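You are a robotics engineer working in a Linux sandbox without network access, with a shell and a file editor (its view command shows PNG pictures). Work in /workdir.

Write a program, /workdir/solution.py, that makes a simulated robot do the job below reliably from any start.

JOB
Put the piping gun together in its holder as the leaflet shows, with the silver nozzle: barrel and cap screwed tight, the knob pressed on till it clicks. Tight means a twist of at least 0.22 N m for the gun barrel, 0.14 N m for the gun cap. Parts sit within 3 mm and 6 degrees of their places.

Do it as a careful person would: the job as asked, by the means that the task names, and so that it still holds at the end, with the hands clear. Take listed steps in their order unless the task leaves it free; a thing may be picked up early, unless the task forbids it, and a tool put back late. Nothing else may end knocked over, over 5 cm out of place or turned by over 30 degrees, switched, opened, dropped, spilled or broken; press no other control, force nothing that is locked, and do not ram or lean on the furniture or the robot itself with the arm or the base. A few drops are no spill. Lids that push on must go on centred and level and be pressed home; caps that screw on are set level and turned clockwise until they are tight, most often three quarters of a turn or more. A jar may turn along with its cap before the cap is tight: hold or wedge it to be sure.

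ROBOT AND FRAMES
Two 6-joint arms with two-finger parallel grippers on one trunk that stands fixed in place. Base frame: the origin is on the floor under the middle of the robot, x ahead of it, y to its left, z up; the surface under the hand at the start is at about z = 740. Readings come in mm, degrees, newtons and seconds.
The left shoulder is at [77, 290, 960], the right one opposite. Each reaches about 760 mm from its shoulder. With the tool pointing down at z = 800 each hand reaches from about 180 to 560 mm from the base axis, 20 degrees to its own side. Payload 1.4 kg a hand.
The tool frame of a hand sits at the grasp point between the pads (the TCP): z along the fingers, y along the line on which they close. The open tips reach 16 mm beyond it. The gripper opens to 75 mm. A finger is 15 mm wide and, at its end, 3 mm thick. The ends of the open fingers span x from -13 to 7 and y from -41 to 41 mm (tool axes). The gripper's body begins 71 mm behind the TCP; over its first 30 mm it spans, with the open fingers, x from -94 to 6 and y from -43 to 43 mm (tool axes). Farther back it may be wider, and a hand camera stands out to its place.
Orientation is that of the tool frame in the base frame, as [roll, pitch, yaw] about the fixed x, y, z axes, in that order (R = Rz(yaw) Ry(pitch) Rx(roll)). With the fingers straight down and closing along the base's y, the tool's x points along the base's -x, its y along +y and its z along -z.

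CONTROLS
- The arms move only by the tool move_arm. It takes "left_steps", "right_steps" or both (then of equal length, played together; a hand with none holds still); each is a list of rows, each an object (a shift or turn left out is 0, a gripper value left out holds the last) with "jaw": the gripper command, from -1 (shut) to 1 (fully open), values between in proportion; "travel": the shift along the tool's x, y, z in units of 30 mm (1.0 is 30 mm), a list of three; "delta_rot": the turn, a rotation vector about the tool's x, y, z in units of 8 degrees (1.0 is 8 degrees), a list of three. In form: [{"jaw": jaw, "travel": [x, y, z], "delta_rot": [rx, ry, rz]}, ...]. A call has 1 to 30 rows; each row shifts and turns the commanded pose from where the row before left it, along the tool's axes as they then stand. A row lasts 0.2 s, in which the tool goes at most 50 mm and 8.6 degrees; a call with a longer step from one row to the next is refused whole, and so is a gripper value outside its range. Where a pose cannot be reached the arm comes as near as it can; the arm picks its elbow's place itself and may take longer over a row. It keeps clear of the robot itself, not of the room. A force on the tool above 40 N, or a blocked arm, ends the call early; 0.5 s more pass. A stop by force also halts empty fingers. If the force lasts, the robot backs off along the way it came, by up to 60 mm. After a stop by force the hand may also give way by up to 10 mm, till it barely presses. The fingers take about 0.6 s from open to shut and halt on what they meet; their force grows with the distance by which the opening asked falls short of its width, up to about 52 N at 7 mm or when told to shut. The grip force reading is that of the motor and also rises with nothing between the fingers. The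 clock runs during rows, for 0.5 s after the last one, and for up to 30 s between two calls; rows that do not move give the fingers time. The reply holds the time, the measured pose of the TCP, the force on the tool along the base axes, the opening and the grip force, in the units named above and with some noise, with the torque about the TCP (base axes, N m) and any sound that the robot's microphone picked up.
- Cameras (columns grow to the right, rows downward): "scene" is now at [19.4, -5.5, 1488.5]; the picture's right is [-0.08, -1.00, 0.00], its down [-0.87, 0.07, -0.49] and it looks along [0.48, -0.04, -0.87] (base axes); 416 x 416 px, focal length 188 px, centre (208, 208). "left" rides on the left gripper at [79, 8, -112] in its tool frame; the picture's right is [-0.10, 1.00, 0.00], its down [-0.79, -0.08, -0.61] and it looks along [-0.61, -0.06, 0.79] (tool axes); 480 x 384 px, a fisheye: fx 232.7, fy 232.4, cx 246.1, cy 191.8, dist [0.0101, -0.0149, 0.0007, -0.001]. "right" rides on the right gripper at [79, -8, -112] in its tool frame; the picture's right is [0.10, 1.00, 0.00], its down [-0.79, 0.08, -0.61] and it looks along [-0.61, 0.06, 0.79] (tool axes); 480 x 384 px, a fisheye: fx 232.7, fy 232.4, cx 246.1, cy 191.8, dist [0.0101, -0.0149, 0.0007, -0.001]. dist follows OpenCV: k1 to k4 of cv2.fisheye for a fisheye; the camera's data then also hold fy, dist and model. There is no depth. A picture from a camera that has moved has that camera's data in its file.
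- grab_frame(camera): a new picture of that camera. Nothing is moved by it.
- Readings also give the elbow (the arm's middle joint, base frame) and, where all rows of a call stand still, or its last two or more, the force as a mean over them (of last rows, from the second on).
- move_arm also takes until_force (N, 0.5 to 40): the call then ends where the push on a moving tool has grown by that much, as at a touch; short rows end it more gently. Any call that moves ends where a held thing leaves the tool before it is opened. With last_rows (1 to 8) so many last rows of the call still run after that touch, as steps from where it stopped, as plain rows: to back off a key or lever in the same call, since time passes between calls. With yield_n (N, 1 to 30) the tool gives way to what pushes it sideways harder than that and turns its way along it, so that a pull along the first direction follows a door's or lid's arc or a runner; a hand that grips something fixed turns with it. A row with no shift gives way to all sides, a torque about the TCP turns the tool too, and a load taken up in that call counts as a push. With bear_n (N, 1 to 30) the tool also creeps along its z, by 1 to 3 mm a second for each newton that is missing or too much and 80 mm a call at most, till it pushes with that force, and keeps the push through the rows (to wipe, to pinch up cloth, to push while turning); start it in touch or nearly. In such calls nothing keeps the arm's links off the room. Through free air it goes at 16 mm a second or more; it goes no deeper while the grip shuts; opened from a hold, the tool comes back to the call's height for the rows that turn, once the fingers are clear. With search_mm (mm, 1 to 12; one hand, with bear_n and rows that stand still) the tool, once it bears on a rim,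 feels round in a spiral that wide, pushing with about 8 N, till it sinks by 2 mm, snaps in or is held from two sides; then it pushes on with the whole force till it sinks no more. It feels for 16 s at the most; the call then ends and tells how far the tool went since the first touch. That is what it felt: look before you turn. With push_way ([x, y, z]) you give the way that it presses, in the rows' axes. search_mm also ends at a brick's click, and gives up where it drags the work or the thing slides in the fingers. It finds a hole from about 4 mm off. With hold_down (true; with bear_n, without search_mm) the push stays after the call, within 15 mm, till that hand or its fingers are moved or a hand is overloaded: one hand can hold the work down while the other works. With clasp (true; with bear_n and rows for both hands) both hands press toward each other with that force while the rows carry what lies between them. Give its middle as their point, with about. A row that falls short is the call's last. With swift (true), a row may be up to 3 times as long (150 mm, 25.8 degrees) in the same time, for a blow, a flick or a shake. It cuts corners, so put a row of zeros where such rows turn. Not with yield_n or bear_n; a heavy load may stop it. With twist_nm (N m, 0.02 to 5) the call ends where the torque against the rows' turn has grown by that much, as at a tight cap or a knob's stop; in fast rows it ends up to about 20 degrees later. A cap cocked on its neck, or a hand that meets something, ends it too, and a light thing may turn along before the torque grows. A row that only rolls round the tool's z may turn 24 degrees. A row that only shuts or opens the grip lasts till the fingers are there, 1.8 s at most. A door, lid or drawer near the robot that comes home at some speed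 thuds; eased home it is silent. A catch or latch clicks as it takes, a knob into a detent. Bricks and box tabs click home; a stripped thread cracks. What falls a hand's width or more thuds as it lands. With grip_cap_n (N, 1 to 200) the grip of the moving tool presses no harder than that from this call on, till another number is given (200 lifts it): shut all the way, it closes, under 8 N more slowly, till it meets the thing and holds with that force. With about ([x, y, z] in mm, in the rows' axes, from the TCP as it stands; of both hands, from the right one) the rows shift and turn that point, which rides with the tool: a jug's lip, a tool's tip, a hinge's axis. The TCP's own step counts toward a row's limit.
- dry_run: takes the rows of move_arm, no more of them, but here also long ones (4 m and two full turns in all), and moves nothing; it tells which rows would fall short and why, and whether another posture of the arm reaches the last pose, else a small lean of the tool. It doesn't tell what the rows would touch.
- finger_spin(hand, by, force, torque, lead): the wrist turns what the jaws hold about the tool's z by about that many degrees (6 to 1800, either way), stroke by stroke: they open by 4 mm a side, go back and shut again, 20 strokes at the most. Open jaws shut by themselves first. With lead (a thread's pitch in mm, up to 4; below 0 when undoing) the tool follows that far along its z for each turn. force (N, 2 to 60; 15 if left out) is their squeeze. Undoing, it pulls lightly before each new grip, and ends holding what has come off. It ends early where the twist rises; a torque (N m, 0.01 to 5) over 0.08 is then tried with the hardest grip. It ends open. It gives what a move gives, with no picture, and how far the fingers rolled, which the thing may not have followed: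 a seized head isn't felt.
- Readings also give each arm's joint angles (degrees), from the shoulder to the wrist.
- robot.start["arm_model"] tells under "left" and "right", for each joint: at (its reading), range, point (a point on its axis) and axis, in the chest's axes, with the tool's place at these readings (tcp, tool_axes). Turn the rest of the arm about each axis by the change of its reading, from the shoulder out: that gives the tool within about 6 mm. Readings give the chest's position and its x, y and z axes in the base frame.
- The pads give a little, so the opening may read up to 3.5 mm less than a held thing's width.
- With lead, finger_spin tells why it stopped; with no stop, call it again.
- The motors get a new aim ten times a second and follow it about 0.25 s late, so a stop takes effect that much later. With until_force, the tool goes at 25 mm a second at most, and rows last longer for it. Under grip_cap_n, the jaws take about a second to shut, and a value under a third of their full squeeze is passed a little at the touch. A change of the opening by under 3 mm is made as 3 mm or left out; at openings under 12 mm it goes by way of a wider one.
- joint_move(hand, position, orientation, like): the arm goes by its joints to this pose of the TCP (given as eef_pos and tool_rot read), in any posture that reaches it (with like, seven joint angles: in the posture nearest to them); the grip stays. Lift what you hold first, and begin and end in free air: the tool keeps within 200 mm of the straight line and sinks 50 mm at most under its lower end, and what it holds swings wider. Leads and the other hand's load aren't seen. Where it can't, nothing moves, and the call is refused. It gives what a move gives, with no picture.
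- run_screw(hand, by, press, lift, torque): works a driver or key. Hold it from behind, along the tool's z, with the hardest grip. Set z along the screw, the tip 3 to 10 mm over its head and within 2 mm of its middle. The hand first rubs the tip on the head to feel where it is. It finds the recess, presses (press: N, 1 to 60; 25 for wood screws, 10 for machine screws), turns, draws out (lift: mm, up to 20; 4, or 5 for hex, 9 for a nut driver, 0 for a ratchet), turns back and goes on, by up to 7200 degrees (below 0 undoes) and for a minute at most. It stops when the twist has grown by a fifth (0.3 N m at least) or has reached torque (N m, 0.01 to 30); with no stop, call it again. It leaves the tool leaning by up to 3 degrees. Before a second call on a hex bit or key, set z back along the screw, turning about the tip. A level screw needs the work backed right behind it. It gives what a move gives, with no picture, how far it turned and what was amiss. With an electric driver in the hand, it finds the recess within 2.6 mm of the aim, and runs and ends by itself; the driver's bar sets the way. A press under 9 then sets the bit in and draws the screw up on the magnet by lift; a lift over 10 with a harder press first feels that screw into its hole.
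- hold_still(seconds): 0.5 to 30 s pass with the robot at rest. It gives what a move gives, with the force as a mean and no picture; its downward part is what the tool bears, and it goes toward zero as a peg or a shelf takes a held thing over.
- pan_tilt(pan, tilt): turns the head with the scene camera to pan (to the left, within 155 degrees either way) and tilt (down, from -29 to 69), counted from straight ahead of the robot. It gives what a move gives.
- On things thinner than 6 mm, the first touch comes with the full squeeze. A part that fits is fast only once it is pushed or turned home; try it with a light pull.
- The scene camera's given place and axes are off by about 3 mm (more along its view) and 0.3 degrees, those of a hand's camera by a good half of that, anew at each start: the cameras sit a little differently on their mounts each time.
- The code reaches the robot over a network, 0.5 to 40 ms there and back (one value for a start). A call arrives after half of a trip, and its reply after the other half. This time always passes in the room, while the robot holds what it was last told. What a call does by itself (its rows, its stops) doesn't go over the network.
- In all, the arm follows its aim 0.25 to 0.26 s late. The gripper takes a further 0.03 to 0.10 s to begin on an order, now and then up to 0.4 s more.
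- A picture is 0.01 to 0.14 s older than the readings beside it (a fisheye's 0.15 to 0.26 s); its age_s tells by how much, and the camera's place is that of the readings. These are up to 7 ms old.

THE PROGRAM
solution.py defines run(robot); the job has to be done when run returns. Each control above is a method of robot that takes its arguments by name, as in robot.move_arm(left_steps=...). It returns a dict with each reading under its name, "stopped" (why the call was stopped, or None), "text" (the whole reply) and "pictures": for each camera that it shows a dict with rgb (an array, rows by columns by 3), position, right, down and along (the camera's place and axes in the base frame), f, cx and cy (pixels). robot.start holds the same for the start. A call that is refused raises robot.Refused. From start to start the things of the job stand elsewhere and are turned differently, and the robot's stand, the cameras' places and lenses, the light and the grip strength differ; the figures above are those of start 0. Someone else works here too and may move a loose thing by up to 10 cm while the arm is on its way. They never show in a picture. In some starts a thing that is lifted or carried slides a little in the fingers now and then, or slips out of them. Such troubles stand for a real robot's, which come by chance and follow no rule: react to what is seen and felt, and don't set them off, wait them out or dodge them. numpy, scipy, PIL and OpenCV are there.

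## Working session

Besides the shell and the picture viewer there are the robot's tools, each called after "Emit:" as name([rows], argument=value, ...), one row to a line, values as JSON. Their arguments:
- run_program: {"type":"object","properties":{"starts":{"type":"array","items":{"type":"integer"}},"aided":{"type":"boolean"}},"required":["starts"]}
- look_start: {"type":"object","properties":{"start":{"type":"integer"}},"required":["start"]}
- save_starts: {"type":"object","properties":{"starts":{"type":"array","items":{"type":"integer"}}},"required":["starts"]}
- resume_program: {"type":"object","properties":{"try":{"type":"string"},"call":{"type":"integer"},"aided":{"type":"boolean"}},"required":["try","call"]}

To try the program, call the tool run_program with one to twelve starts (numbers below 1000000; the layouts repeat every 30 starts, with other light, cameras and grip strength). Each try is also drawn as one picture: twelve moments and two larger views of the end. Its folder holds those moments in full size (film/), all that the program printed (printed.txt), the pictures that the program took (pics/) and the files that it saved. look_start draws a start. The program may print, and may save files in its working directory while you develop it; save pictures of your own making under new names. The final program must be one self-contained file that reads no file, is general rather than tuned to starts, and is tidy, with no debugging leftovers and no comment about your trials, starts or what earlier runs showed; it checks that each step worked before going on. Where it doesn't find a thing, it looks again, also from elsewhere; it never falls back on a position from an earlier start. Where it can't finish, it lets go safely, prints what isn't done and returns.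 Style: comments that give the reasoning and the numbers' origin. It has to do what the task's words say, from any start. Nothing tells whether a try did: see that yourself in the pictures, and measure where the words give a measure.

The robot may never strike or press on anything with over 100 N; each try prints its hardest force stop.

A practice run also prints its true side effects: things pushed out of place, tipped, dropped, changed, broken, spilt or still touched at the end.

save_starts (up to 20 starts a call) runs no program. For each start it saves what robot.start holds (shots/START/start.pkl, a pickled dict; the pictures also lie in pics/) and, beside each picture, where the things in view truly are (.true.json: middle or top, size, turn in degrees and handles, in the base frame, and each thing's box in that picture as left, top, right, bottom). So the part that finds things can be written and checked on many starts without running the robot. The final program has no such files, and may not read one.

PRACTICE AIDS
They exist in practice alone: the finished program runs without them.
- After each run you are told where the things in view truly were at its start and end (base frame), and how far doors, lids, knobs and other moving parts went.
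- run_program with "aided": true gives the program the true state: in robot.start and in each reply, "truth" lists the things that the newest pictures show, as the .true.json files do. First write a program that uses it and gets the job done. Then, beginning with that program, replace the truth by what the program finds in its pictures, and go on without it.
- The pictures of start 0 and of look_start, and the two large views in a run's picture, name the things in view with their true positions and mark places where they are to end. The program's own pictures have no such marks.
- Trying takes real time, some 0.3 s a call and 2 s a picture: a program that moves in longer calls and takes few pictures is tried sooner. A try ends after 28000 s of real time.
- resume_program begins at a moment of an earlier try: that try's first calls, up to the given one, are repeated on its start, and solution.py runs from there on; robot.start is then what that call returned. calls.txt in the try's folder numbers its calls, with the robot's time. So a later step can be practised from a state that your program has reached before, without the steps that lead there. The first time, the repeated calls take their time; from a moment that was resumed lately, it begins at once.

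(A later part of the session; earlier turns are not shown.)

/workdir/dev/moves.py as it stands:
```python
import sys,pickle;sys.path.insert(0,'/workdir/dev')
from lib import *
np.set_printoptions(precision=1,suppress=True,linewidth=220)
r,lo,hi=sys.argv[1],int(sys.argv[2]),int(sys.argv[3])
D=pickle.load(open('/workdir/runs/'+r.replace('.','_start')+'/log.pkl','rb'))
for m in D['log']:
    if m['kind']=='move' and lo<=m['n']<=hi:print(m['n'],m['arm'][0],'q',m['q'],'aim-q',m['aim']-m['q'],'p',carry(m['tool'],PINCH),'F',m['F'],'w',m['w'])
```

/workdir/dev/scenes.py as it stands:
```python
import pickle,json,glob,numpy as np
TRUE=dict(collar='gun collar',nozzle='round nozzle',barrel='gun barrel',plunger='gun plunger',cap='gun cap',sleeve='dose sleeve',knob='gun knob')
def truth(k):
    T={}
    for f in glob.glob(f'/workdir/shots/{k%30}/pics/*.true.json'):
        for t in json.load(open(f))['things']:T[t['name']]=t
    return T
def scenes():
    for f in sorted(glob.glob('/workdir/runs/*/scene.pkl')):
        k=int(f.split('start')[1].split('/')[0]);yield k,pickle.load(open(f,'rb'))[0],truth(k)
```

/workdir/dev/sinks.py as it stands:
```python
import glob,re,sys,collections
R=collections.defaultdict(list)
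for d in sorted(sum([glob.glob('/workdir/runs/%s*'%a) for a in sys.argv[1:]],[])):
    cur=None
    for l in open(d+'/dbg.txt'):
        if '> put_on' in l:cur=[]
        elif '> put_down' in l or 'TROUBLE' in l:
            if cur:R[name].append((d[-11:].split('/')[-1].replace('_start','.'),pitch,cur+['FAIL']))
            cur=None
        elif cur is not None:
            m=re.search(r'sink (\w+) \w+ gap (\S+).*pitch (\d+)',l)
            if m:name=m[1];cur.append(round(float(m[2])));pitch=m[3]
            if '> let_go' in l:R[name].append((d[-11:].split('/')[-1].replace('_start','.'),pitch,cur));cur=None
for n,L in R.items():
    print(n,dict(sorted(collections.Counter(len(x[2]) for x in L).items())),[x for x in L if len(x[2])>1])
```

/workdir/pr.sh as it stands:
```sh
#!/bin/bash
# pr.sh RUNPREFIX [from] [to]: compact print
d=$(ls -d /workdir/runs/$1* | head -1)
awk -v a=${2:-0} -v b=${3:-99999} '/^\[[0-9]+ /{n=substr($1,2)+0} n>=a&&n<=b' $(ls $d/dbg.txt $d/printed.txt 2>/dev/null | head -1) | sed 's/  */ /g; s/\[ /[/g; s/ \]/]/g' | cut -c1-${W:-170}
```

Emit:
run_program(starts=[86,87,88,89,98,99,100,102,103,106,112,115], aided=true)

```text
start 86: the program ran to its end; ended at 860 s after 657 calls; force stops 0; side effects: none; picture: runs/029_start86/film.png
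truly, at the start (base frame, mm): gun collar middle [643.0, 148.0, 752.0], turned -5.0 degrees; round nozzle middle [280.0, 181.0, 757.0], turned 162.0 degrees; gun plunger middle [529.0, -128.0, 807.0], turned 102.0 degrees; dose sleeve middle [361.0, -155.0, 751.0], turned -57.0 degrees; gun barrel middle [576.0, 50.0, 760.0], turned -85.0 degrees; gun cap middle [267.0, -258.0, 749.0], turned 107.0 degrees; gun knob middle [271.0, -9.0, 752.0], turned 20.0 degrees; star nozzle middle [425.0, 104.0, 762.0], turned -90.0 degrees; nozzle block middle [425.0, 140.0, 750.0], turned -90.0 degrees; mill crank middle [340.0, 440.0, 749.0], turned 0.0 degrees; long shaft roller middle [453.0, 482.0, 770.0], turned 16.0 degrees; thumb nut middle [330.0, 525.0, 748.0], turned -90.0 degrees
truly, at the end (base frame, mm): gun collar middle [435.0, -50.0, 802.0], turned -31.0 degrees; round nozzle middle [436.0, -50.0, 778.0], turned -171.0 degrees; gun plunger middle [435.0, -50.0, 865.0], turned 123.0 degrees; dose sleeve middle [435.0, -50.0, 902.0], turned -46.0 degrees; gun barrel middle [435.0, -50.0, 840.0], turned -174.0 degrees; gun cap middle [435.0, -50.0, 882.0], turned 79.0 degrees; gun knob middle [435.0, -50.0, 935.0], turned -10.0 degrees; thumb nut middle [330.0, 525.0, 748.0], turned -90.0 degrees; thumb nut middle [330.0, 585.0, 748.0], turned -90.0 degrees; mill crank middle [340.0, 440.0, 749.0], turned 0.0 degrees; long shaft roller middle [453.0, 482.0, 770.0], turned 16.0 degrees; roller rest middle [495.0, 505.0, 747.0], turned -90.0 degrees; short shaft roller middle [537.0, 505.0, 770.0], turned 1.0 degrees
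657 The piping gun is put together.

start 87: the program ran to its end; ended at 855 s after 668 calls; force stops 0; side effects: none; picture: runs/029_start87/film.png
truly, at the start (base frame, mm): gun collar middle [556.0, 63.0, 752.0], turned -143.0 degrees; round nozzle middle [292.0, -37.0, 757.0], turned -178.0 degrees; gun plunger middle [270.0, -141.0, 807.0], turned 73.0 degrees; dose sleeve middle [615.0, -295.0, 751.0], turned -176.0 degrees; gun barrel middle [568.0, -57.0, 760.0], turned -83.0 degrees; gun cap middle [513.0, -153.0, 749.0], turned 21.0 degrees; gun knob middle [374.0, -229.0, 752.0], turned 141.0 degrees; star nozzle middle [425.0, 104.0, 762.0], turned -90.0 degrees; nozzle block middle [425.0, 140.0, 750.0], turned -90.0 degrees
truly, at the end (base frame, mm): gun collar middle [435.0, -50.0, 802.0], turned -151.0 degrees; round nozzle middle [436.0, -50.0, 778.0], turned 170.0 degrees; gun plunger middle [435.0, -51.0, 865.0], turned 71.0 degrees; dose sleeve middle [434.0, -51.0, 902.0], turned -138.0 degrees; gun barrel middle [435.0, -50.0, 840.0], turned -164.0 degrees; gun cap middle [435.0, -50.0, 882.0], turned 28.0 degrees; gun knob middle [435.0, -51.0, 935.0], turned 167.0 degrees; thumb nut middle [330.0, 525.0, 748.0], turned -90.0 degrees; mill crank middle [340.0, 440.0, 749.0], turned 0.0 degrees; thumb nut middle [330.0, 585.0, 748.0], turned -90.0 degrees; long shaft roller middle [453.0, 482.0, 770.0], turned 16.0 degrees; roller rest middle [495.0, 505.0, 747.0], turned -90.0 degrees; short shaft roller middle [537.0, 505.0, 770.0], turned 1.0 degrees
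668 The piping gun is put together.

start 88: the program ran to its end; ended at 814 s after 630 calls; force stops 0; side effects: none; picture: runs/029_start88/film.png
truly, at the start (base frame, mm): gun collar middle [269.0, -77.0, 752.0], turned 138.0 degrees; round nozzle middle [345.0, -41.0, 757.0], turned -8.0 degrees; gun plunger middle [396.0, -402.0, 807.0], turned 6.0 degrees; dose sleeve middle [382.0, -334.0, 751.0], turned 83.0 degrees; gun barrel middle [462.0, 23.0, 760.0], turned 84.0 degrees; gun cap middle [433.0, -209.0, 749.0], turned -121.0 degrees; gun knob middle [288.0, -266.0, 752.0], turned 22.0 degrees; star nozzle middle [375.0, 54.0, 762.0], turned -90.0 degrees; nozzle block middle [375.0, 90.0, 750.0], turned -90.0 degrees; leaflet middle [653.0, -105.0, 873.0], turned -97.0 degrees
truly, at the end (base frame, mm): gun collar middle [385.0, -100.0, 802.0], turned 88.0 degrees; gun plunger middle [385.0, -101.0, 865.0], turned 55.0 degrees; dose sleeve middle [385.0, -100.0, 902.0], turned 132.0 degrees; gun barrel middle [385.0, -100.0, 840.0], turned 104.0 degrees; gun cap middle [385.0, -100.0, 882.0], turned -53.0 degrees; gun knob middle [385.0, -101.0, 935.0], turned 11.0 degrees; thumb nut middle [280.0, 535.0, 748.0], turned -90.0 degrees; thumb nut middle [280.0, 475.0, 748.0], turned -90.0 degrees; mill crank middle [290.0, 390.0, 749.0], turned 0.0 degrees; long shaft roller middle [403.0, 432.0, 770.0], turned 16.0 degrees; roller rest middle [445.0, 455.0, 747.0], turned -90.0 degrees; short shaft roller middle [487.0, 455.0, 770.0], turned 1.0 degrees; flour drawer middle [315.0, 820.0, 761.0], turned -90.0 degrees
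630 The piping gun is put together.

start 89: the program ran to its end; ended at 841 s after 641 calls; force stops 0; side effects: none; picture: runs/029_start89/film.png
truly, at the start (base frame, mm): gun collar middle [227.0, 260.0, 752.0], turned 168.0 degrees; round nozzle middle [269.0, 63.0, 757.0], turned 25.0 degrees; gun plunger middle [260.0, 172.0, 807.0], turned -2.0 degrees; dose sleeve middle [559.0, 140.0, 751.0], turned 56.0 degrees; gun barrel middle [457.0, 24.0, 760.0], turned -99.0 degrees; gun cap middle [448.0, -89.0, 749.0], turned 115.0 degrees; gun knob middle [519.0, -64.0, 752.0], turned -170.0 degrees; star nozzle middle [375.0, 254.0, 762.0], turned -90.0 degrees; nozzle block middle [375.0, 290.0, 750.0], turned -90.0 degrees; mill crank middle [290.0, 590.0, 749.0], turned 0.0 degrees
truly, at the end (base frame, mm): gun collar middle [385.0, 100.0, 802.0], turned 148.0 degrees; dose sleeve middle [385.0, 100.0, 902.0], turned 28.0 degrees; gun barrel middle [385.0, 100.0, 840.0], turned 98.0 degrees; gun cap middle [385.0, 100.0, 882.0], turned 106.0 degrees; gun knob middle [386.0, 100.0, 935.0], turned -177.0 degrees; mill crank middle [290.0, 590.0, 749.0], turned 0.0 degrees; thumb nut middle [280.0, 675.0, 748.0], turned -90.0 degrees; long shaft roller middle [403.0, 632.0, 770.0], turned 16.0 degrees; thumb nut middle [280.0, 735.0, 748.0], turned -90.0 degrees; nozzle block middle [375.0, 290.0, 750.0], turned -90.0 degrees; star nozzle middle [375.0, 254.0, 762.0], turned -90.0 degrees; roller rest middle [445.0, 655.0, 747.0], turned -90.0 degrees; short shaft roller middle [487.0, 655.0, 770.0], turned 1.0 degrees
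641 The piping gun is put together.

start 98: the program ran to its end; ended at 920 s after 735 calls; force stops 0; side effects: none; picture: runs/029_start98/film.png
truly, at the start (base frame, mm): gun collar middle [445.0, -259.0, 752.0], turned 130.0 degrees; round nozzle middle [287.0, 34.0, 757.0], turned 157.0 degrees; gun plunger middle [352.0, -321.0, 807.0], turned 87.0 degrees; dose sleeve middle [476.0, -331.0, 751.0], turned -121.0 degrees; gun barrel middle [529.0, -64.0, 760.0], turned -120.0 degrees; gun cap middle [245.0, -160.0, 749.0], turned 40.0 degrees; gun knob middle [365.0, -234.0, 752.0], turned 94.0 degrees; star nozzle middle [375.0, 54.0, 762.0], turned -90.0 degrees; nozzle block middle [375.0, 90.0, 750.0], turned -90.0 degrees
truly, at the end (base frame, mm): gun collar middle [385.0, -100.0, 802.0], turned 148.0 degrees; round nozzle middle [385.0, -99.0, 778.0], turned 154.0 degrees; gun plunger middle [385.0, -101.0, 865.0], turned 136.0 degrees; dose sleeve middle [384.0, -100.0, 902.0], turned -63.0 degrees; gun barrel middle [385.0, -100.0, 840.0], turned -87.0 degrees; gun cap middle [385.0, -100.0, 882.0], turned 0.0 degrees; gun knob middle [385.0, -101.0, 935.0], turned 125.0 degrees; thumb nut middle [280.0, 535.0, 748.0], turned -90.0 degrees; thumb nut middle [280.0, 475.0, 748.0], turned -90.0 degrees; mill crank middle [290.0, 390.0, 749.0], turned 0.0 degrees; long shaft roller middle [403.0, 432.0, 770.0], turned 16.0 degrees; roller rest middle [445.0, 455.0, 747.0], turned -90.0 degrees; short shaft roller middle [487.0, 455.0, 770.0], turned 1.0 degrees; flour drawer middle [315.0, 820.0, 761.0], turned -90.0 degrees
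72 Trouble: stopped in row 8 (right hand): the held thing left the tool; the commanded pose is now the measured one.
735 The piping gun is put together.

start 99: the program ran to its end; ended at 859 s after 665 calls; force stops 0; side effects: none; picture: runs/029_start99/film.png
truly, at the start (base frame, mm): gun collar middle [326.0, 135.0, 752.0], turned -37.0 degrees; round nozzle middle [478.0, 406.0, 757.0], turned -23.0 degrees; gun plunger middle [591.0, 44.0, 807.0], turned -58.0 degrees; dose sleeve middle [279.0, -107.0, 751.0], turned 172.0 degrees; gun barrel middle [349.0, 249.0, 760.0], turned -102.0 degrees; gun cap middle [519.0, -56.0, 749.0], turned 168.0 degrees; gun knob middle [282.0, -25.0, 752.0], turned -149.0 degrees; star nozzle middle [425.0, 204.0, 762.0], turned -90.0 degrees; nozzle block middle [425.0, 240.0, 750.0], turned -90.0 degrees; mill crank middle [340.0, 540.0, 749.0], turned 0.0 degrees; long shaft roller middle [453.0, 582.0, 770.0], turned 16.0 degrees; thumb nut middle [330.0, 625.0, 748.0], turned -90.0 degrees
truly, at the end (base frame, mm): gun collar middle [435.0, 50.0, 802.0], turned -32.0 degrees; dose sleeve middle [435.0, 50.0, 902.0], turned 163.0 degrees; gun barrel middle [435.0, 50.0, 840.0], turned 128.0 degrees; gun cap middle [435.0, 50.0, 882.0], turned -171.0 degrees; gun knob middle [435.0, 51.0, 935.0], turned -125.0 degrees; mill crank middle [340.0, 540.0, 749.0], turned 0.0 degrees; thumb nut middle [330.0, 625.0, 748.0], turned -90.0 degrees; thumb nut middle [330.0, 685.0, 748.0], turned -90.0 degrees; long shaft roller middle [453.0, 582.0, 770.0], turned 16.0 degrees; roller rest middle [495.0, 605.0, 747.0], turned -90.0 degrees; nozzle block middle [425.0, 240.0, 750.0], turned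 -90.0 degrees; short shaft roller middle [537.0, 605.0, 770.0], turned 1.0 degrees; star nozzle middle [425.0, 204.0, 762.0], turned -90.0 degrees
665 The piping gun is put together.

start 100: the program ran to its end; ended at 888 s after 663 calls; force stops 0; side effects: none; picture: runs/029_start100/film.png
truly, at the start (base frame, mm): gun collar middle [302.0, -204.0, 752.0], turned -85.0 degrees; round nozzle middle [264.0, 28.0, 757.0], turned 122.0 degrees; gun plunger middle [350.0, -108.0, 807.0], turned -93.0 degrees; dose sleeve middle [500.0, -109.0, 751.0], turned -106.0 degrees; gun barrel middle [535.0, 138.0, 760.0], turned 64.0 degrees; gun cap middle [593.0, 15.0, 749.0], turned 126.0 degrees; gun knob middle [568.0, -193.0, 752.0], turned 169.0 degrees; mill crank middle [340.0, 440.0, 749.0], turned 0.0 degrees; thumb nut middle [330.0, 525.0, 748.0], turned -90.0 degrees; long shaft roller middle [453.0, 482.0, 770.0], turned 16.0 degrees; thumb nut middle [330.0, 585.0, 748.0], turned -90.0 degrees; roller rest middle [495.0, 505.0, 747.0], turned -90.0 degrees; short shaft roller middle [537.0, 505.0, 770.0], turned 1.0 degrees; nozzle block middle [425.0, 140.0, 750.0], turned -90.0 degrees; star nozzle middle [425.0, 104.0, 762.0], turned -90.0 degrees
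truly, at the end (base frame, mm): gun collar middle [435.0, -50.0, 802.0], turned -92.0 degrees; gun plunger middle [435.0, -50.0, 865.0], turned -94.0 degrees; dose sleeve middle [435.0, -50.0, 902.0], turned -74.0 degrees; gun barrel middle [435.0, -50.0, 840.0], turned 128.0 degrees; gun cap middle [435.0, -50.0, 882.0], turned 96.0 degrees; gun knob middle [435.0, -50.0, 935.0], turned -159.0 degrees; thumb nut middle [330.0, 525.0, 748.0], turned -90.0 degrees; thumb nut middle [330.0, 585.0, 748.0], turned -90.0 degrees; mill crank middle [340.0, 440.0, 749.0], turned 0.0 degrees; long shaft roller middle [453.0, 482.0, 770.0], turned 16.0 degrees; roller rest middle [495.0, 505.0, 747.0], turned -90.0 degrees; short shaft roller middle [537.0, 505.0, 770.0], turned 1.0 degrees
663 The piping gun is put together.

start 102: the program ran to its end; ended at 903 s after 675 calls; force stops 0; side effects: none; picture: runs/029_start102/film.png
truly, at the start (base frame, mm): gun collar middle [298.0, 280.0, 752.0], turned -179.0 degrees; round nozzle middle [524.0, 332.0, 757.0], turned 36.0 degrees; gun plunger middle [314.0, -278.0, 807.0], turned -164.0 degrees; dose sleeve middle [484.0, -53.0, 751.0], turned -48.0 degrees; gun barrel middle [302.0, 60.0, 760.0], turned 152.0 degrees; gun cap middle [564.0, 88.0, 749.0], turned 85.0 degrees; gun knob middle [383.0, -219.0, 752.0], turned 55.0 degrees; mill crank middle [340.0, 540.0, 749.0], turned 0.0 degrees; thumb nut middle [330.0, 625.0, 748.0], turned -90.0 degrees; long shaft roller middle [453.0, 582.0, 770.0], turned 16.0 degrees; thumb nut middle [330.0, 685.0, 748.0], turned -90.0 degrees; nozzle block middle [425.0, 240.0, 750.0], turned -90.0 degrees; star nozzle middle [425.0, 204.0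, 762.0], turned -90.0 degrees; roller rest middle [495.0, 605.0, 747.0], turned -90.0 degrees; short shaft roller middle [537.0, 605.0, 770.0], turned 1.0 degrees
truly, at the end (base frame, mm): gun collar middle [435.0, 49.0, 802.0], turned 150.0 degrees; dose sleeve middle [435.0, 50.0, 902.0], turned -26.0 degrees; gun barrel middle [435.0, 49.0, 840.0], turned -126.0 degrees; gun cap middle [435.0, 49.0, 882.0], turned 66.0 degrees; gun knob middle [435.0, 49.0, 935.0], turned 94.0 degrees; mill crank middle [340.0, 540.0, 749.0], turned 0.0 degrees; thumb nut middle [330.0, 625.0, 748.0], turned -90.0 degrees; thumb nut middle [330.0, 685.0, 748.0], turned -90.0 degrees; long shaft roller middle [453.0, 582.0, 770.0], turned 16.0 degrees; roller rest middle [495.0, 605.0, 747.0], turned -90.0 degrees; short shaft roller middle [537.0, 605.0, 770.0], turned 1.0 degrees; nozzle block middle [425.0, 240.0, 750.0], turned -90.0 degrees; star nozzle middle [425.0, 204.0, 762.0], turned -90.0 degrees
150 Trouble: right hand out of reach, approached as far as the arm can.
675 The piping gun is put together.

start 103: the program ran to its end; ended at 850 s after 667 calls; force stops 0; side effects: none; picture: runs/029_start103/film.png
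truly, at the start (base frame, mm): gun collar middle [344.0, 32.0, 752.0], turned -52.0 degrees; round nozzle middle [398.0, -135.0, 757.0], turned 73.0 degrees; gun plunger middle [562.0, -161.0, 807.0], turned 94.0 degrees; dose sleeve middle [357.0, -320.0, 751.0], turned -156.0 degrees; gun barrel middle [606.0, -41.0, 760.0], turned 115.0 degrees; gun cap middle [361.0, -225.0, 749.0], turned -83.0 degrees; gun knob middle [514.0, -366.0, 752.0], turned -158.0 degrees; star nozzle middle [475.0, 54.0, 762.0], turned -90.0 degrees; nozzle block middle [475.0, 90.0, 750.0], turned -90.0 degrees; mill crank middle [390.0, 390.0, 749.0], turned 0.0 degrees
truly, at the end (base frame, mm): gun collar middle [485.0, -100.0, 802.0], turned -92.0 degrees; round nozzle middle [485.0, -100.0, 778.0], turned 62.0 degrees; gun plunger middle [484.0, -100.0, 865.0], turned 109.0 degrees; dose sleeve middle [485.0, -100.0, 902.0], turned -127.0 degrees; gun barrel middle [485.0, -100.0, 840.0], turned -118.0 degrees; gun cap middle [485.0, -100.0, 882.0], turned -73.0 degrees; gun knob middle [484.0, -100.0, 935.0], turned -117.0 degrees; thumb nut middle [380.0, 535.0, 748.0], turned -90.0 degrees; thumb nut middle [380.0, 475.0, 748.0], turned -90.0 degrees; mill crank middle [390.0, 390.0, 749.0], turned 0.0 degrees; long shaft roller middle [503.0, 432.0, 770.0], turned 16.0 degrees; roller rest middle [545.0, 455.0, 747.0], turned -90.0 degrees; short shaft roller middle [587.0, 455.0, 770.0], turned 1.0 degrees; flour drawer middle [415.0, 820.0, 761.0], turned -90.0 degrees
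667 The piping gun is put together.

start 106: the program ran to its end; ended at 872 s after 667 calls; force stops 0; side effects: none; picture: runs/029_start106/film.png
truly, at the start (base frame, mm): gun collar middle [571.0, 221.0, 752.0], turned -131.0 degrees; round nozzle middle [382.0, 175.0, 757.0], turned -63.0 degrees; gun plunger middle [663.0, 114.0, 807.0], turned 175.0 degrees; dose sleeve middle [461.0, -185.0, 751.0], turned -73.0 degrees; gun barrel middle [599.0, 382.0, 760.0], turned -143.0 degrees; gun cap middle [516.0, -58.0, 749.0], turned 26.0 degrees; gun knob middle [300.0, -84.0, 752.0], turned -160.0 degrees; star nozzle middle [475.0, 254.0, 762.0], turned -90.0 degrees; nozzle block middle [475.0, 290.0, 750.0], turned -90.0 degrees; mill crank middle [390.0, 590.0, 749.0], turned 0.0 degrees; long shaft roller middle [503.0, 632.0, 770.0], turned 16.0 degrees; thumb nut middle [380.0, 675.0, 748.0], turned -90.0 degrees
truly, at the end (base frame, mm): gun collar middle [485.0, 100.0, 802.0], turned -92.0 degrees; dose sleeve middle [486.0, 100.0, 902.0], turned -53.0 degrees; gun barrel middle [485.0, 100.0, 840.0], turned 68.0 degrees; gun cap middle [485.0, 100.0, 882.0], turned 35.0 degrees; gun knob middle [485.0, 100.0, 935.0], turned -129.0 degrees; mill crank middle [390.0, 590.0, 749.0], turned 0.0 degrees; thumb nut middle [380.0, 675.0, 748.0], turned -90.0 degrees; long shaft roller middle [503.0, 632.0, 770.0], turned 16.0 degrees; nozzle block middle [475.0, 290.0, 750.0], turned -90.0 degrees; star nozzle middle [475.0, 254.0, 762.0], turned -90.0 degrees; roller rest middle [545.0, 655.0, 747.0], turned -90.0 degrees; short shaft roller middle [587.0, 655.0, 770.0], turned 1.0 degrees
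541 Trouble: the sleeve is no longer there.
667 The piping gun is put together.

start 112: the program ran to its end; ended at 822 s after 652 calls; force stops 0; side effects: none; picture: runs/029_start112/film.png
truly, at the start (base frame, mm): gun collar middle [265.0, 150.0, 752.0], turned -64.0 degrees; round nozzle middle [270.0, 10.0, 757.0], turned 61.0 degrees; gun plunger middle [357.0, -265.0, 807.0], turned -148.0 degrees; dose sleeve middle [449.0, -205.0, 751.0], turned -29.0 degrees; gun barrel middle [489.0, -72.0, 760.0], turned -36.0 degrees; gun cap middle [346.0, -158.0, 749.0], turned -117.0 degrees; gun knob middle [302.0, -90.0, 752.0], turned 89.0 degrees; star nozzle middle [375.0, 154.0, 762.0], turned -90.0 degrees; nozzle block middle [375.0, 190.0, 750.0], turned -90.0 degrees
truly, at the end (base frame, mm): gun collar middle [385.0, 0.0, 802.0], turned -32.0 degrees; round nozzle middle [385.0, -1.0, 778.0], turned 68.0 degrees; gun plunger middle [385.0, 0.0, 865.0], turned -118.0 degrees; dose sleeve middle [385.0, 0.0, 902.0], turned -1.0 degrees; gun barrel middle [385.0, 0.0, 840.0], turned -135.0 degrees; gun cap middle [385.0, 0.0, 882.0], turned -77.0 degrees; gun knob middle [385.0, 0.0, 935.0], turned 78.0 degrees; mill crank middle [290.0, 490.0, 749.0], turned 0.0 degrees; thumb nut middle [280.0, 575.0, 748.0], turned -90.0 degrees; thumb nut middle [280.0, 635.0, 748.0], turned -90.0 degrees; long shaft roller middle [403.0, 532.0, 770.0], turned 16.0 degrees; roller rest middle [445.0, 555.0, 747.0], turned -90.0 degrees; short shaft roller middle [487.0, 555.0, 770.0], turned 1.0 degrees; nozzle block middle [375.0, 190.0, 750.0], turned -90.0 degrees; star nozzle middle [375.0, 154.0, 762.0], turned -90.0 degrees
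652 The piping gun is put together.

start 115: the program ran to its end; ended at 980 s after 720 calls; force stops 0; side effects: none; picture: runs/029_start115/film.png
truly, at the start (base frame, mm): gun collar middle [492.0, -56.0, 752.0], turned -140.0 degrees; round nozzle middle [474.0, 22.0, 757.0], turned -180.0 degrees; gun plunger middle [274.0, -47.0, 807.0], turned -46.0 degrees; dose sleeve middle [347.0, -83.0, 751.0], turned 46.0 degrees; gun barrel middle [494.0, 290.0, 760.0], turned 154.0 degrees; gun cap middle [475.0, -253.0, 749.0], turned 12.0 degrees; gun knob middle [203.0, -34.0, 752.0], turned -46.0 degrees; star nozzle middle [375.0, 154.0, 762.0], turned -90.0 degrees; nozzle block middle [375.0, 190.0, 750.0], turned -90.0 degrees; leaflet middle [686.0, -127.0, 873.0], turned -87.0 degrees; mill crank middle [290.0, 490.0, 749.0], turned 0.0 degrees
truly, at the end (base frame, mm): gun collar middle [385.0, 0.0, 802.0], turned -90.0 degrees; dose sleeve middle [385.0, 0.0, 902.0], turned 6.0 degrees; gun barrel middle [385.0, 0.0, 840.0], turned 50.0 degrees; gun cap middle [385.0, 0.0, 882.0], turned 54.0 degrees; gun knob middle [385.0, 1.0, 935.0], turned 43.0 degrees; mill crank middle [290.0, 490.0, 749.0], turned 0.0 degrees; thumb nut middle [280.0, 575.0, 748.0], turned -90.0 degrees; thumb nut middle [280.0, 635.0, 748.0], turned -90.0 degrees; long shaft roller middle [403.0, 532.0, 770.0], turned 16.0 degrees; roller rest middle [445.0, 555.0, 747.0], turned -90.0 degrees; short shaft roller middle [487.0, 555.0, 770.0], turned 1.0 degrees; nozzle block middle [375.0, 190.0, 750.0], turned -90.0 degrees; star nozzle middle [375.0, 154.0, 762.0], turned -90.0 degrees
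558 Trouble: the sleeve is no longer there.
622 Trouble: the hand meets something.
641 Trouble: the hand meets something.
720 The piping gun is put together.
```

```bash
cd /workdir; python dev/sinks.py 029 | cut -c1-220; W=210 ./pr.sh 029_start102 140 160; echo; W=190 ./pr.sh 029_start115 612 665 | head -60
```

```text
collar {1: 11, 2: 1} [('029.86', '38', [7, -2])]
nozzle {1: 12} []
barrel {1: 11, 7: 1} [('029.98', '41', [8, 9, 8, 9, 9, 9, 0])]
plunger {1: 12} []
cap {1: 12} []
sleeve {1: 12} []
knob {1: 12} []
[141 202] > inspect barrel
[144 209] around 1.00 overlap 0.98
[144 209] recognise barrel [303.9 57.4 759.9] tilt 90 head 152 truth [302.0, 60.0, 760.0] yaw 152.0 tilt 90
[144 209] < inspect True
[144 209] > pick barrel
[149 226] fit barrel 0.38 d [-0.69 -0.5 -0.39 -0.07 -0.02 -0.] mid [304.6 55.9 760.3] tilt 90.1 [302.0, 60.0, 760.0] yaw 152.0 tilt 90
[150 226] !! move_arm None {'right hand out of reach, approached as far as the arm can': "row 1 (row 1: the arm would meet the robot's body; short by 5.0 mm and 0.0 degrees)"}
[150 226] < pick TROUBLE right hand out of reach, approached as far as the arm can
[150 226] < add TROUBLE right hand out of reach, approached as far as the arm can
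[150 226] PRINT Trouble: right hand out of reach, approached as far as the arm can.
[150 226] > recover barrel
[153 230] > add barrel
[153 230] SNAP 
[153 230] > find barrel
[153 230] > survey
[158 240] > inspect barrel

[613 807] around 0.99 overlap 0.97
[613 807] recognise knob [203.1 -36. 751.8] tilt 0 head 52 truth [203.0, -34.0, 752.0] yaw -46.0 tilt 0
[613 807] < inspect True
[613 807] > pick knob
[616 821] !! move_arm None {'the right forearm leant on something, up to 8 N': ''}
[617 822] !! hold_still None {'the right forearm leant on something, up to 6 N': ''}
[618 822] fit knob 0.86 d [-0.32 0.29 0.27 -0.05 -0.02 0.01] mid [200.7 -35.7 752.] tilt 0.1 [203.0, -34.0, 752.0] yaw -46.0 tilt 0
[619 823] !! move_arm None {'the right forearm leant on something, up to 13 N': ''}
[620 824] !! hold_still None {'the right forearm leant on something, up to 13 N': ''}
[621 824] fit knob 0.83 d [-0.45 -0.77 -0.69 -0.01 -0.01 0.01] mid [200.3 -36.4 751.3] tilt 0.1 [203.0, -34.0, 752.0] yaw -46.0 tilt 0
[622 825] !! move_arm None {'the right forearm leant on something, up to 25 N': ''}
[622 825] < pick TROUBLE the hand meets something
[622 825] < add TROUBLE the hand meets something
[622 825] PRINT Trouble: the hand meets something.
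[622 825] > recover knob
[623 827] !! move_arm None {'the right forearm leant on something, up to 25 N': ''}
[624 828] !! move_arm None {'the right forearm leant on something, up to 6 N': ''}
[625 830] !! move_arm None {'the right forearm leant on something, up to 5 N': ''}
[625 830] > add knob
[625 830] SNAP 
[625 830] > find knob
[625 830] > survey
[628 837] > inspect knob
[632 847] around 0.86 overlap 0.90
[632 847] recognise knob [204.2 -36.5 751.5] tilt 0 head -1 truth [203.0, -34.0, 752.0] yaw -46.0 tilt 0
[632 847] < inspect True
[632 847] > pick knob
[635 862] !! move_arm None {'the right forearm leant on something, up to 8 N': ''}
[636 864] !! hold_still None {'the right forearm leant on something, up to 5 N': ''}
[637 864] fit knob 0.84 d [0.44 0.75 0.68 -0.05 -0.04 0.02] mid [200.6 -35.8 752.2] tilt 0.1 [203.0, -34.0, 752.0] yaw -46.0 tilt 0
[638 865] !! move_arm None {'the right forearm leant on something, up to 12 N': ''}
[639 866] !! hold_still None {'the right forearm leant on something, up to 12 N': ''}
[640 866] fit knob 0.79 d [-0.44 -0.8 -0.59 -0. 0. 0.01] mid [200.2 -36.6 751.6] tilt 0.1 [203.0, -34.0, 752.0] yaw -46.0 tilt 0
[641 867] !! move_arm None {'the right forearm leant on something, up to 28 N': ''}
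[641 867] < pick TROUBLE the hand meets something
[641 867] < add TROUBLE the hand meets something
[641 867] PRINT Trouble: the hand meets something.
[641 867] > recover knob
[642 869] !! move_arm None {'the right forearm leant on something, up to 27 N': ''}
[643 870] !! move_arm None {'the right forearm leant on something, up to 6 N': ''}
[644 871] !! move_arm None {'the right forearm leant on something, up to 5 N': ''}
[644 871] > add knob
[644 871] SNAP 
[644 871] > find knob
[644 871] > survey
[647 878] > inspect knob
[651 888] around 0.64 overlap 0.89
[651 888] recognise knob [202.1 -34. 751.6] tilt 0 head -26 truth [203.0, -34.0, 752.0] yaw -46.0 tilt 0
[651 888] < inspect True
[651 888] > pick knob
[657 909] fit knob 0.75 d [-0.35 0.51 0.46 -0.02 0.02 0.] mid [203.8 -35.5 752.1] tilt 0.1 [203.0, -34.0, 752.0] yaw -46.0 tilt 0
[660 912] fit knob 0.64 d [0.47 0.55 -0.5 0.04 0.05 -0.] mid [204.3 -35. 751.6] tilt 0.2 [203.0, -34.0, 752.0] yaw -46.0 tilt 0
```

```bash
cd /workdir && python dev/moves.py 029.102 145 153; python dev/moves.py 029.115 615 665 | cut -c1-200; W=190 ./pr.sh 029_start98 60 100 | head -50
```

```text
145 l q [-49.6   0.2  99.6  70.2  89.8   0.5] aim-q [-0.4 -0.2  0.4 -0.2  0.2 -0.5] p [242.  504.1 985.2] F [0.5, -0.4, 0.0] w 74.8
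147 r q [ 68.4  52.3  68.8  67.9  96.1 -81.3] aim-q [ 0.1  0.5 -0.3 -0.1  0.2 -0.4] p [288.7  64.3 807.2] F [-0.6, -0.1, -0.3] w 61.9
150 r q [ 68.5  52.4  68.9  67.6  96.1 -81.4] aim-q [ 0.1 -0.   0.   0.  -0.  -0.1] p [288.6  64.9 805.6] F [-0.2, 0.4, -0.1] w 61.9
151 r q [ 68.5  52.4  69.   67.5  96.1 -81.5] aim-q [ 0.   0.  -0.1  0.1  0.   0.1] p [288.7  64.9 805.2] F [0.0, -0.1, 0.3] w 61.9
152 r q [ 68.5  52.4  69.   67.5  96.1 -81.5] aim-q [ 0.   0.  -0.1  0.1  0.   0.1] p [288.7  64.9 805.2] F [-0.4, -0.3, -0.1] w 61.9
153 r q [ 68.5  50.1  64.5  75.1  96.1 -81.7] aim-q [-0.1 -0.7 -0.5  0.4  0.   0.1] p [287.2  63.3 842.9] F [-0.5, -1.2, -0.5] w 61.9
615 l q [-49.2   0.4  99.3  70.4  90.1   0.4] aim-q [-0.8 -0.4  0.7 -0.4 -0.1 -0.4] p [233.  505.9 982.5] F [-0.3, 0.9, -0.6] w 74.9
616 r q [ 39.1  35.4 108.9  47.6  61.2  55.3] aim-q [ 0.6  1.   1.3  1.6 -0.  -0.5] p [218.8 -26.4 805.3] F [0.8, -0.3, 2.0] w 55.8
619 r q [ 39.6  36.5 109.   40.4  61.2  55.4] aim-q [ 0.4  3.8  2.4  3.6 -0.1 -0.3] p [233.4 -10.7 792.3] F [-0.6, -1.1, 5.1] w 55.8
622 r q [ 39.6  35.4 117.3  25.5  60.3  56. ] aim-q [ 0.7  6.8  3.7  6.8  0.7 -0.4] p [233.2  -7.5 770.2] F [-4.1, -2.2, 6.0] w 55.4
623 r q [ 39.6  34.7 116.8  25.   59.8  56.6] aim-q [ 0.   0.8  0.5  0.4  0.5 -0.6] p [238.3  -1.3 776.5] F [-1.0, -2.2, 1.8] w 55.4
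624 r q [ 39.6  34.7 116.8  25.   59.8  56.6] aim-q [ 0.   0.8  0.5  0.4  0.5 -0.6] p [238.2  -1.3 776.5] F [-1.9, -3.5, 1.9] w 55.4
625 r q [ 40.   28.7 114.6  33.1  59.8  57. ] aim-q [-0.5 -0.9  0.1  1.  -0.  -0.5] p [237.5   1.9 816.9] F [2.1, 0.8, -1.4] w 55.8
626 r q [-49.2  -0.6 101.7  69.5  89.7   0.8] aim-q [-0.8  0.6 -1.7  0.5  0.3 -0.8] p [ 232.3 -499.5  982.9] F [0.9, 0.0, -0.6] w 55.8
630 l q [ 47.8  21.8 109.6  47.7  51.9 -89.9] aim-q [ 0.3 -0.1  0.9 -1.2 -0.4 -0.1] p [241.   -0.7 840.7] F [-0.2, 0.5, 0.4] w 74.9
634 l q [-49.3   0.4  99.6  70.4  90.1   0. ] aim-q [-0.7 -0.4  0.4 -0.4 -0.1 -0. ] p [232.  505.4 981.3] F [0.3, 0.9, -0.5] w 74.9
635 r q [ 39.1  35.5 108.8  47.5  61.2  55. ] aim-q [ 0.3  1.1  1.2  1.9 -0.1 -0.5] p [219.  -26.1 804.7] F [0.1, -0.6, 2.5] w 55.8
638 r q [ 40.   36.6 108.8  40.1  61.1  55.5] aim-q [-0.1  3.7  2.5  4.  -0.1 -0.4] p [232.4  -8.2 791.6] F [-0.7, -2.6, 4.2] w 55.8
641 r q [ 39.9  35.8 117.2  25.4  59.7  55.5] aim-q [-0.   6.5  3.7  7.3  1.3 -0.4] p [230.3  -6.2 769.7] F [-4.7, -3.2, 5.8] w 55.3
642 r q [ 39.9  34.7 116.8  24.7  59.1  56.5] aim-q [ 0.   1.   0.4  0.7  0.5 -1. ] p [236.    1.  777.2] F [-2.9, -2.9, 0.7] w 55.4
643 r q [ 39.9  34.7 116.7  25.   59.1  56.7] aim-q [ 0.   1.1  0.5  0.4  0.5 -1.2] p [236.2   1.2 777.8] F [-2.4, -4.2, 1.3] w 55.4
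644 r q [ 40.4  28.5 114.6  33.3  59.2  57.2] aim-q [-0.5 -0.6 -0.   0.7 -0.1 -0.6] p [234.5   3.5 819.2] F [2.3, 0.9, -1.1] w 55.8
645 r q [-49.2  -0.6 101.2  69.7  89.8   0.6] aim-q [-0.8  0.6 -1.2  0.3  0.2 -0.6] p [ 232.9 -500.9  984.8] F [0.8, -0.8, -0.5] w 55.8
649 r q [ 31.7  12.7 127.5  44.4  44.1 -99.1] aim-q [-0.8  0.   0.5  0.7 -0.2 -1.5] p [240.8 -83.4 835.5] F [-0.5, -0.3, 0.5] w 74.9
653 r q [-49.   -0.8 101.4  69.8  89.8   0.3] aim-q [-1.   0.8 -1.4  0.2  0.2 -0.3] p [ 232.4 -499.7  985.2] F [0.5, 0.2, -0.1] w 74.9
655 l q [54.6 61.6 60.5 83.4 69.6 27.8] aim-q [ 0.2 -0.   1.2 -0.8  0.4 -0.1] p [204.4 -37.1 804.6] F [2.2, -2.4, -0.7] w 56.0
658 l q [54.7 64.7 60.5 80.6 69.6 27.8] aim-q [ 0.2  0.3  0.8 -1.   0.3 -0.1] p [205.2 -37.3 779.3] F [-1.0, -0.3, 0.3] w 56.0
661 l q [54.7 67.1 61.5 77.1 69.7 27.8] aim-q [ 0.2  0.3  0.7 -0.8  0.2 -0.1] p [204.9 -35.9 755.7] F [-0.7, -0.2, 0.0] w 56.0
662 l q [54.7 67.1 61.7 76.9 69.7 27.8] aim-q [ 0.2  0.2  1.  -0.8  0.2 -0.1] p [205.  -35.9 754.9] F [-0.4, 0.4, 0.2] w 56.0
663 l q [54.7 67.2 62.  76.8 69.7 27.8] aim-q [ 0.2 -0.2  1.1 -1.   0.2 -0. ] p [203.7 -34.2 753.5] F [0.0, -1.1, 0.1] w 56.0
664 l q [54.7 67.1 62.2 76.7 69.7 27.8] aim-q [ 0.2 -0.2  0.6 -0.5  0.2 -0.1] p [203.6 -34.  753.3] F [0.3, -0.2, 0.6] w 56.0
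665 l q [54.7 67.1 62.1 77.  69.7 27.8] aim-q [ 0.2 -0.1  0.3 -0.4  0.2 -0.1] p [203.4 -33.8 754.6] F [0.2, 0.0, 0.0] w 56.0
[71 132] fit collar 0.72 d [0.23 -0.2 -0.14 -0.2 0.04 0.01] mid [438.9 -253.2 789.] tilt 0.4 [443.0, -260.0, 791.0] yaw 130.0 tilt 1
[71 132] fit collar 0.72 d [0.23 -0.2 -0.14 -0.2 0.04 0.01] mid [438.9 -253.2 789.] tilt 0.4 [443.0, -260.0, 791.0] yaw 130.0 tilt 1
[71 132] load collar moved [-0.2 0.1 0.2 0.1 -0.2 -0.] 
[71 132] > put_on right
[72 136] !! move_arm stopped in row 8 (right hand): the held thing left the tool; the commanded pose is now the measured one {'stopped in row 8 (right hand)': 'the held thing left the tool; 
[72 136] < put_on TROUBLE stopped in row 8 (right hand): the held thing left the tool; the commanded pose is now the measured one
[72 136] < add TROUBLE stopped in row 8 (right hand): the held thing left the tool; the commanded pose is now the measured one
[72 136] PRINT Trouble: stopped in row 8 (right hand): the held thing left the tool; the commanded pose is now the measured one.
[72 136] > recover collar
[76 140] > add collar
[76 140] SNAP 
[76 140] > find collar
[76 140] > survey
[80 146] > inspect collar
[83 155] around 1.00 overlap 0.95
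[83 155] recognise collar [483.5 -189.1 748.1] tilt 0 head 166 truth [487.0, -197.0, 752.0] yaw 168.0 tilt 0
[83 155] < inspect True
[83 155] > pick collar
[86 161] fit collar 0.72 d [0.12 -0.98 1.25 0.03 -0.28 -0.01] mid [483.9 -190.1 749.4] tilt 0.4 [487.0, -197.0, 752.0] yaw 168.0 tilt 0
[89 163] fit collar 0.76 d [-0.51 -0.17 -0.04 0.08 -0.05 -0.46] mid [483.4 -190.4 749.3] tilt 0.4 [487.0, -197.0, 752.0] yaw 168.0 tilt 0
[94 170] fit collar 0.71 d [0.08 0.12 0.55 -0.04 -0.1 0.43] mid [481.4 -190.9 789.3] tilt 0.1 [485.0, -198.0, 791.0] yaw 168.0 tilt 1
[94 170] fit collar 0.71 d [0.08 0.12 0.55 -0.04 -0.1 0.43] mid [481.4 -190.9 789.3] tilt 0.1 [485.0, -198.0, 791.0] yaw 168.0 tilt 1
[94 170] load collar moved [-0.1 0.1 -0.5 -0. -0.1 -0.4] 
[94 170] > put_on right
[95 172] . collar [-0.1 -2.8 73.9] tilt [0.4 0.2] spin 0.2 lead [0.1 2.8 4.1] F [1.2, 0.1, -0.4] Mz 0.00 w 48.10 30.60
[96 173] . collar [1.4 -1.6 72.9] tilt [0. -0.1] spin 0.2 lead [-1.4 1.6 -0.9] F [0.4, 0.4, -0.5] Mz 0.02 w 48.10 29.80
[98 174] fit holder 0.61 d [0.68 0.18 -0.09 0.04 -0.17 0.04] mid [381.7 -92.5 768.8] tilt 0.2 
[98 174] fit collar 0.80 d [-0.23 0.1 0.67 -0.15 0.14 0.36] mid [381.9 -94.5 824.] tilt 0.3 [386.0, -102.0, 825.0] yaw 150.0 tilt 1
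[98 174] fit collar 0.79 d [-0.23 0.1 0.67 -0.15 0.15 0.36] mid [381.9 -94.5 824.] tilt 0.3 [386.0, -102.0, 825.0] yaw 150.0 tilt 1
[98 174] load collar moved [0.2 0. -0.2 0.1 0.2 0.1] 
[99 174] . collar [2.1 -1.2 68.5] tilt [0.1 -0.] spin 0.1 lead [-2.1 1.2 -2.5] F [-0.7, 0.4, 0.6] Mz -0.01 w 48.10 29.90
```

```bash
cd /workdir && grep -l "leant" runs/0*/dbg.txt runs/0*/printed.txt 2>/dev/null; grep -h "!!" runs/02[5-9]*/dbg.txt | sed 's/^\[[0-9 ]*\]//; s/[0-9.]\+/N/g' | cut -c1-130 | sort | uniq -c | sort -rn | head -20; cat dev/why.py; cat dev/offjob.py | head -50
```

```text
runs/027_start61/dbg.txt
runs/029_start115/dbg.txt
    320  !! move_arm None {'stops so far': 'N, the hardest at N N'}
     69  !! move_arm None {'hardest press of base, trunk or arm so far': 'N N', 'stops so far': N}
     34  !! move_arm None {'heard': 'snap'}
     28  !! hold_still None {'stops so far': 'N, the hardest at N N'}
     16  !! hold_still None {'hardest press of base, trunk or arm so far': 'N N', 'stops so far': N}
     12  !! move_arm None {'the right forearm leant on something, up to N N': ''}
     12  !! move_arm None {'right hand out of reach, approached as far as the arm can': "row N (row N: the arm would meet the robot's body
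     12  !! move_arm None {'heard': 'thud'}
     10  !! pan_tilt None {'stops so far': 'N, the hardest at N N'}
     10  !! move_arm None {'left hand out of reach, approached as far as the arm can': "row N (row N: the arm would meet the robot's body;
      8  !! joint_move None {'stops so far': 'N, the hardest at N N'}
      5  !! move_arm stopped in row N (right hand): the force on the tool passed its limit at N N (the readings are from after the stop); 
      4  !! hold_still None {'the right forearm leant on something, up to N N': ''}
      3  !! move_arm stopped in row N (right hand): the held thing left the tool; the commanded pose is now the measured one {'stopped in 
      3  !! move_arm stopped in row N (left hand): the arm was blocked (hand on something outside); the commanded pose is now the measured
      2  !! pan_tilt None {'hardest press of base, trunk or arm so far': 'N N', 'stops so far': N}
      2  !! move_arm None {'the left forearm leant on something, up to N N': '', 'hardest press of base, trunk or arm so far': 'N N', 'sto
      1  !! move_arm stopped in row N (left hand): the held thing left the tool; the commanded pose is now the measured one {'stopped in r
      1  !! move_arm stopped in row N (left hand): the arm was blocked (forearm on something outside); the commanded pose is now the measu
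      1  !! move_arm None {'the left forearm leant on something, up to N N': ''}
from offjob import *
np.set_printoptions(precision=0)
def why(j,arm,q,width,top=5):
    fr=arm.model.links(q);balls=np.vstack([finger_balls(width),BODY_BALLS,[*carry(arm.model.mount,-10*Z),CAMERA_RADIUS]])
    P=np.vstack([carry(fr[-1],balls[:,:3]),carry(fr[2],np.linspace(.4,1,3)[:,None]*FOREARM)]);B=np.vstack([balls,[[0,0,k,FOREARM_RADII[k]] for k in range(3)]])
    o=[]
    for n,d in j.bench.distances(P).items():
        d=d-B[:,3]
        for k in np.argsort(d)[:2]:o.append((d[k],n,B[k],P[k]))
    for d,n,b,p in sorted(o,key=lambda x:x[0])[:top]:print('  %.0f'%d,n,b,p)
    print('  tool z',fr[-1][:3,2].round(2).tolist(),'x',fr[-1][:3,0].round(2).tolist(),'elbow',fr[2][:3,3],'wrist',fr[3][:3,3],fr[4][:3,3])
def at(r,n):
    d='/workdir/runs/'+r.replace('.','_start');import glob
    k=max(x for x in [int(f.split('snap')[-1][:-4]) for f in glob.glob(d+'/snap*.pkl')] if x<=n)
    D=pickle.load(open(d+'/log.pkl','rb'));j=restore(None,r.replace('.','_start'),k)
    rec=[x for x in D['log'] if x['kind']=='rec' and x['n']<=n][-1];j.places.update(rec['places'])
    f=[x for x in D['log'] if x['kind']=='fit' and x['n']<=n and x['name']==rec['name'] and x['others']];f=max([x for x in f if x['n']==f[-1]['n']],key=lambda x:x['score']);j.places[rec['name']]=f['pose']
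    if n==rec['n']:
        p=Picture(D['pics'][n]);p.pose=rec['cam'];p.usable=np.frombuffer(zlib.decompress(rec['usable']),'u1').reshape(p.usable.shape);j.places.update(rec['places']);j.places[rec['name']]=j.recognise(p,rec['name'],rec['target'])
    m=[x for x in D['log'] if x['kind']=='move' and x['n']<=n][-1]
    return j,j.arms[m['arm']=='right'],m
if __name__=='__main__':
  for a in sys.argv[1:]:
    r,n=a.split(':');j,arm,m=at(r,int(n));print(a,m['q'],m['F']);why(j,arm,m['q'],m['w'],7)
import sys;sys.path.insert(0,'/workdir/dev');sys.path.insert(0,'/workdir')
import solution as S
from solution import *
from scenes import truth,scenes
S.say=lambda *a:None
class Fake:
    def __init__(s,d):s.d=d
    def pan_tilt(s,**k):pass
    def grab_frame(s,camera):return {'pictures':{'scene':s.d}}
def job_for(d):
    j=restore(Fake(d),'021_start0',34);j.bench=Bench();j.places=j.bench.places;j.done=[]
    for a in j.arms:a.q=PARKED.copy();a.anchor=lambda:None;a.glide=lambda *a,**k:None;a.model.state[:]=0
    j.first_survey();return j
def alljobs():
    try:return pickle.load(open('/tmp/jobs.pkl','rb'))
    except Exception:pass
    out={}
    for k,d,T in scenes():
        j=job_for(d);out[k%30]=(dict(j.bench.__dict__),T)
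    pickle.dump(out,open('/tmp/jobs.pkl','wb'));return out
def quick(b):
    j=restore(None,'021_start0',34);j.bench.__dict__.update(b);j.bench.places=j.places=dict(b['places']);j.done=[]
    for a in j.arms:a.q=PARKED.copy();a.model.state[:]=0
    return j
from builtins import print
```

```bash
cd /workdir && grep -n "pick barrel" runs/029_start98/dbg.txt; awk '/pick barrel/{p=1} /let_go/&&p{exit} p' runs/029_start98/dbg.txt | grep -E "fit barrel|sink|load|rub" | sed 's/  */ /g; s/ d \[[^]]*\]//' | cut -c1-170; ls runs/029_start115/film | tr '\n' ' '
```

```text
143:[172 262] > pick barrel
[175 268] fit barrel 0.49 mid [525. -59.7 758.9] tilt 90.0 [529.0, -64.0, 760.0] yaw -120.0 tilt 90
[178 270] fit barrel 0.48 mid [524.6 -60. 758.7] tilt 90.0 [529.0, -64.0, 760.0] yaw -120.0 tilt 90
[183 276] fit barrel 0.49 mid [519. -60. 794.8] tilt 88.6 [524.0, -66.0, 797.0] yaw 6.0 tilt 89
[183 276] fit barrel 0.49 mid [519. -60. 794.7] tilt 88.6 [524.0, -66.0, 797.0] yaw 6.0 tilt 89
[183 276] load barrel moved [ 0.2 0.8 1.4 -0.8 0.5 -0.8] 
[188 286] fit barrel 0.62 mid [383.8 -94.7 870.5] tilt 1.8 [387.0, -104.0, 872.0] yaw -71.0 tilt 1
[188 286] fit barrel 0.52 mid [382.6 -97.6 871.3] tilt 3.4 [387.0, -104.0, 872.0] yaw -71.0 tilt 1
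[188 286] load barrel moved [-0.7 0.6 1.2 -0.9 0.5 -0.9] 
[191 288] fit barrel 0.68 mid [380.4 -94.2 866. ] tilt 3.4 [384.0, -104.0, 867.0] yaw -71.0 tilt 3
[191 288] fit barrel 0.58 mid [382.5 -96.3 865.6] tilt 1.3 [384.0, -104.0, 867.0] yaw -71.0 tilt 3
[191 288] load barrel moved [ 0.6 0. -0.3 1.4 3.1 1.3] SLID
[194 290] fit barrel 0.65 mid [381.7 -96. 864.3] tilt 0.9 [385.0, -105.0, 864.0] yaw -71.0 tilt 4
[194 290] fit barrel 0.56 mid [381.9 -98.2 863.5] tilt 4.6 [385.0, -105.0, 864.0] yaw -71.0 tilt 4
[194 290] load barrel moved [ 0.5 -0.1 -1.7 0.4 -0.2 0.4] 
[206 299] sink barrel right gap 8.40 away 0.85 side 0.46 pitch 41 Fz 5.50
[206 299] > rub 2.50
[214 308] sink barrel right gap 8.53 away -0.56 side 1.88 pitch 41 Fz 5.70
[214 308] > rub 5
[222 318] sink barrel right gap 8.38 away 0.07 side 0.85 pitch 41 Fz 4.70
[227 321] fit barrel 0.76 mid [380.5 -93.9 862.7] tilt 0.5 [385.0, -104.0, 862.0] yaw -72.0 tilt 4
[227 321] fit barrel 0.57 mid [380.9 -96.4 861.3] tilt 4.7 [385.0, -104.0, 862.0] yaw -72.0 tilt 4
[227 321] load barrel moved [ 0.5 -0.1 -0.5 -0.1 0.5 -0.1] 
[239 330] sink barrel right gap 8.75 away 0.66 side 0.43 pitch 41 Fz 5.60
[239 330] > rub 2.50
[247 340] sink barrel right gap 8.99 away -0.33 side 1.80 pitch 41 Fz 6.10
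[247 340] > rub 5
[255 350] sink barrel right gap 8.83 away -0.54 side 3.04 pitch 40 Fz 5.90
[260 353] fit barrel 0.73 mid [381.1 -94.3 861.5] tilt 0.5 [386.0, -104.0, 861.0] yaw -72.0 tilt 5
[260 353] fit barrel 0.51 mid [381.3 -97.6 862.1] tilt 5.6 [386.0, -104.0, 861.0] yaw -72.0 tilt 5
[260 353] load barrel moved [-0.1 -0.2 0.6 0.4 -0.1 0.4] 
[274 364] sink barrel right gap 0.18 away 0.29 side -0.54 pitch 41 Fz 3.80
00_0s.png 01_47s.png 02_90s.png 03_141s.png 04_194s.png 05_290s.png 06_400s.png 07_530s.png 08_621s.png 09_747s.png 10_837s.png 11_980s.png 
```

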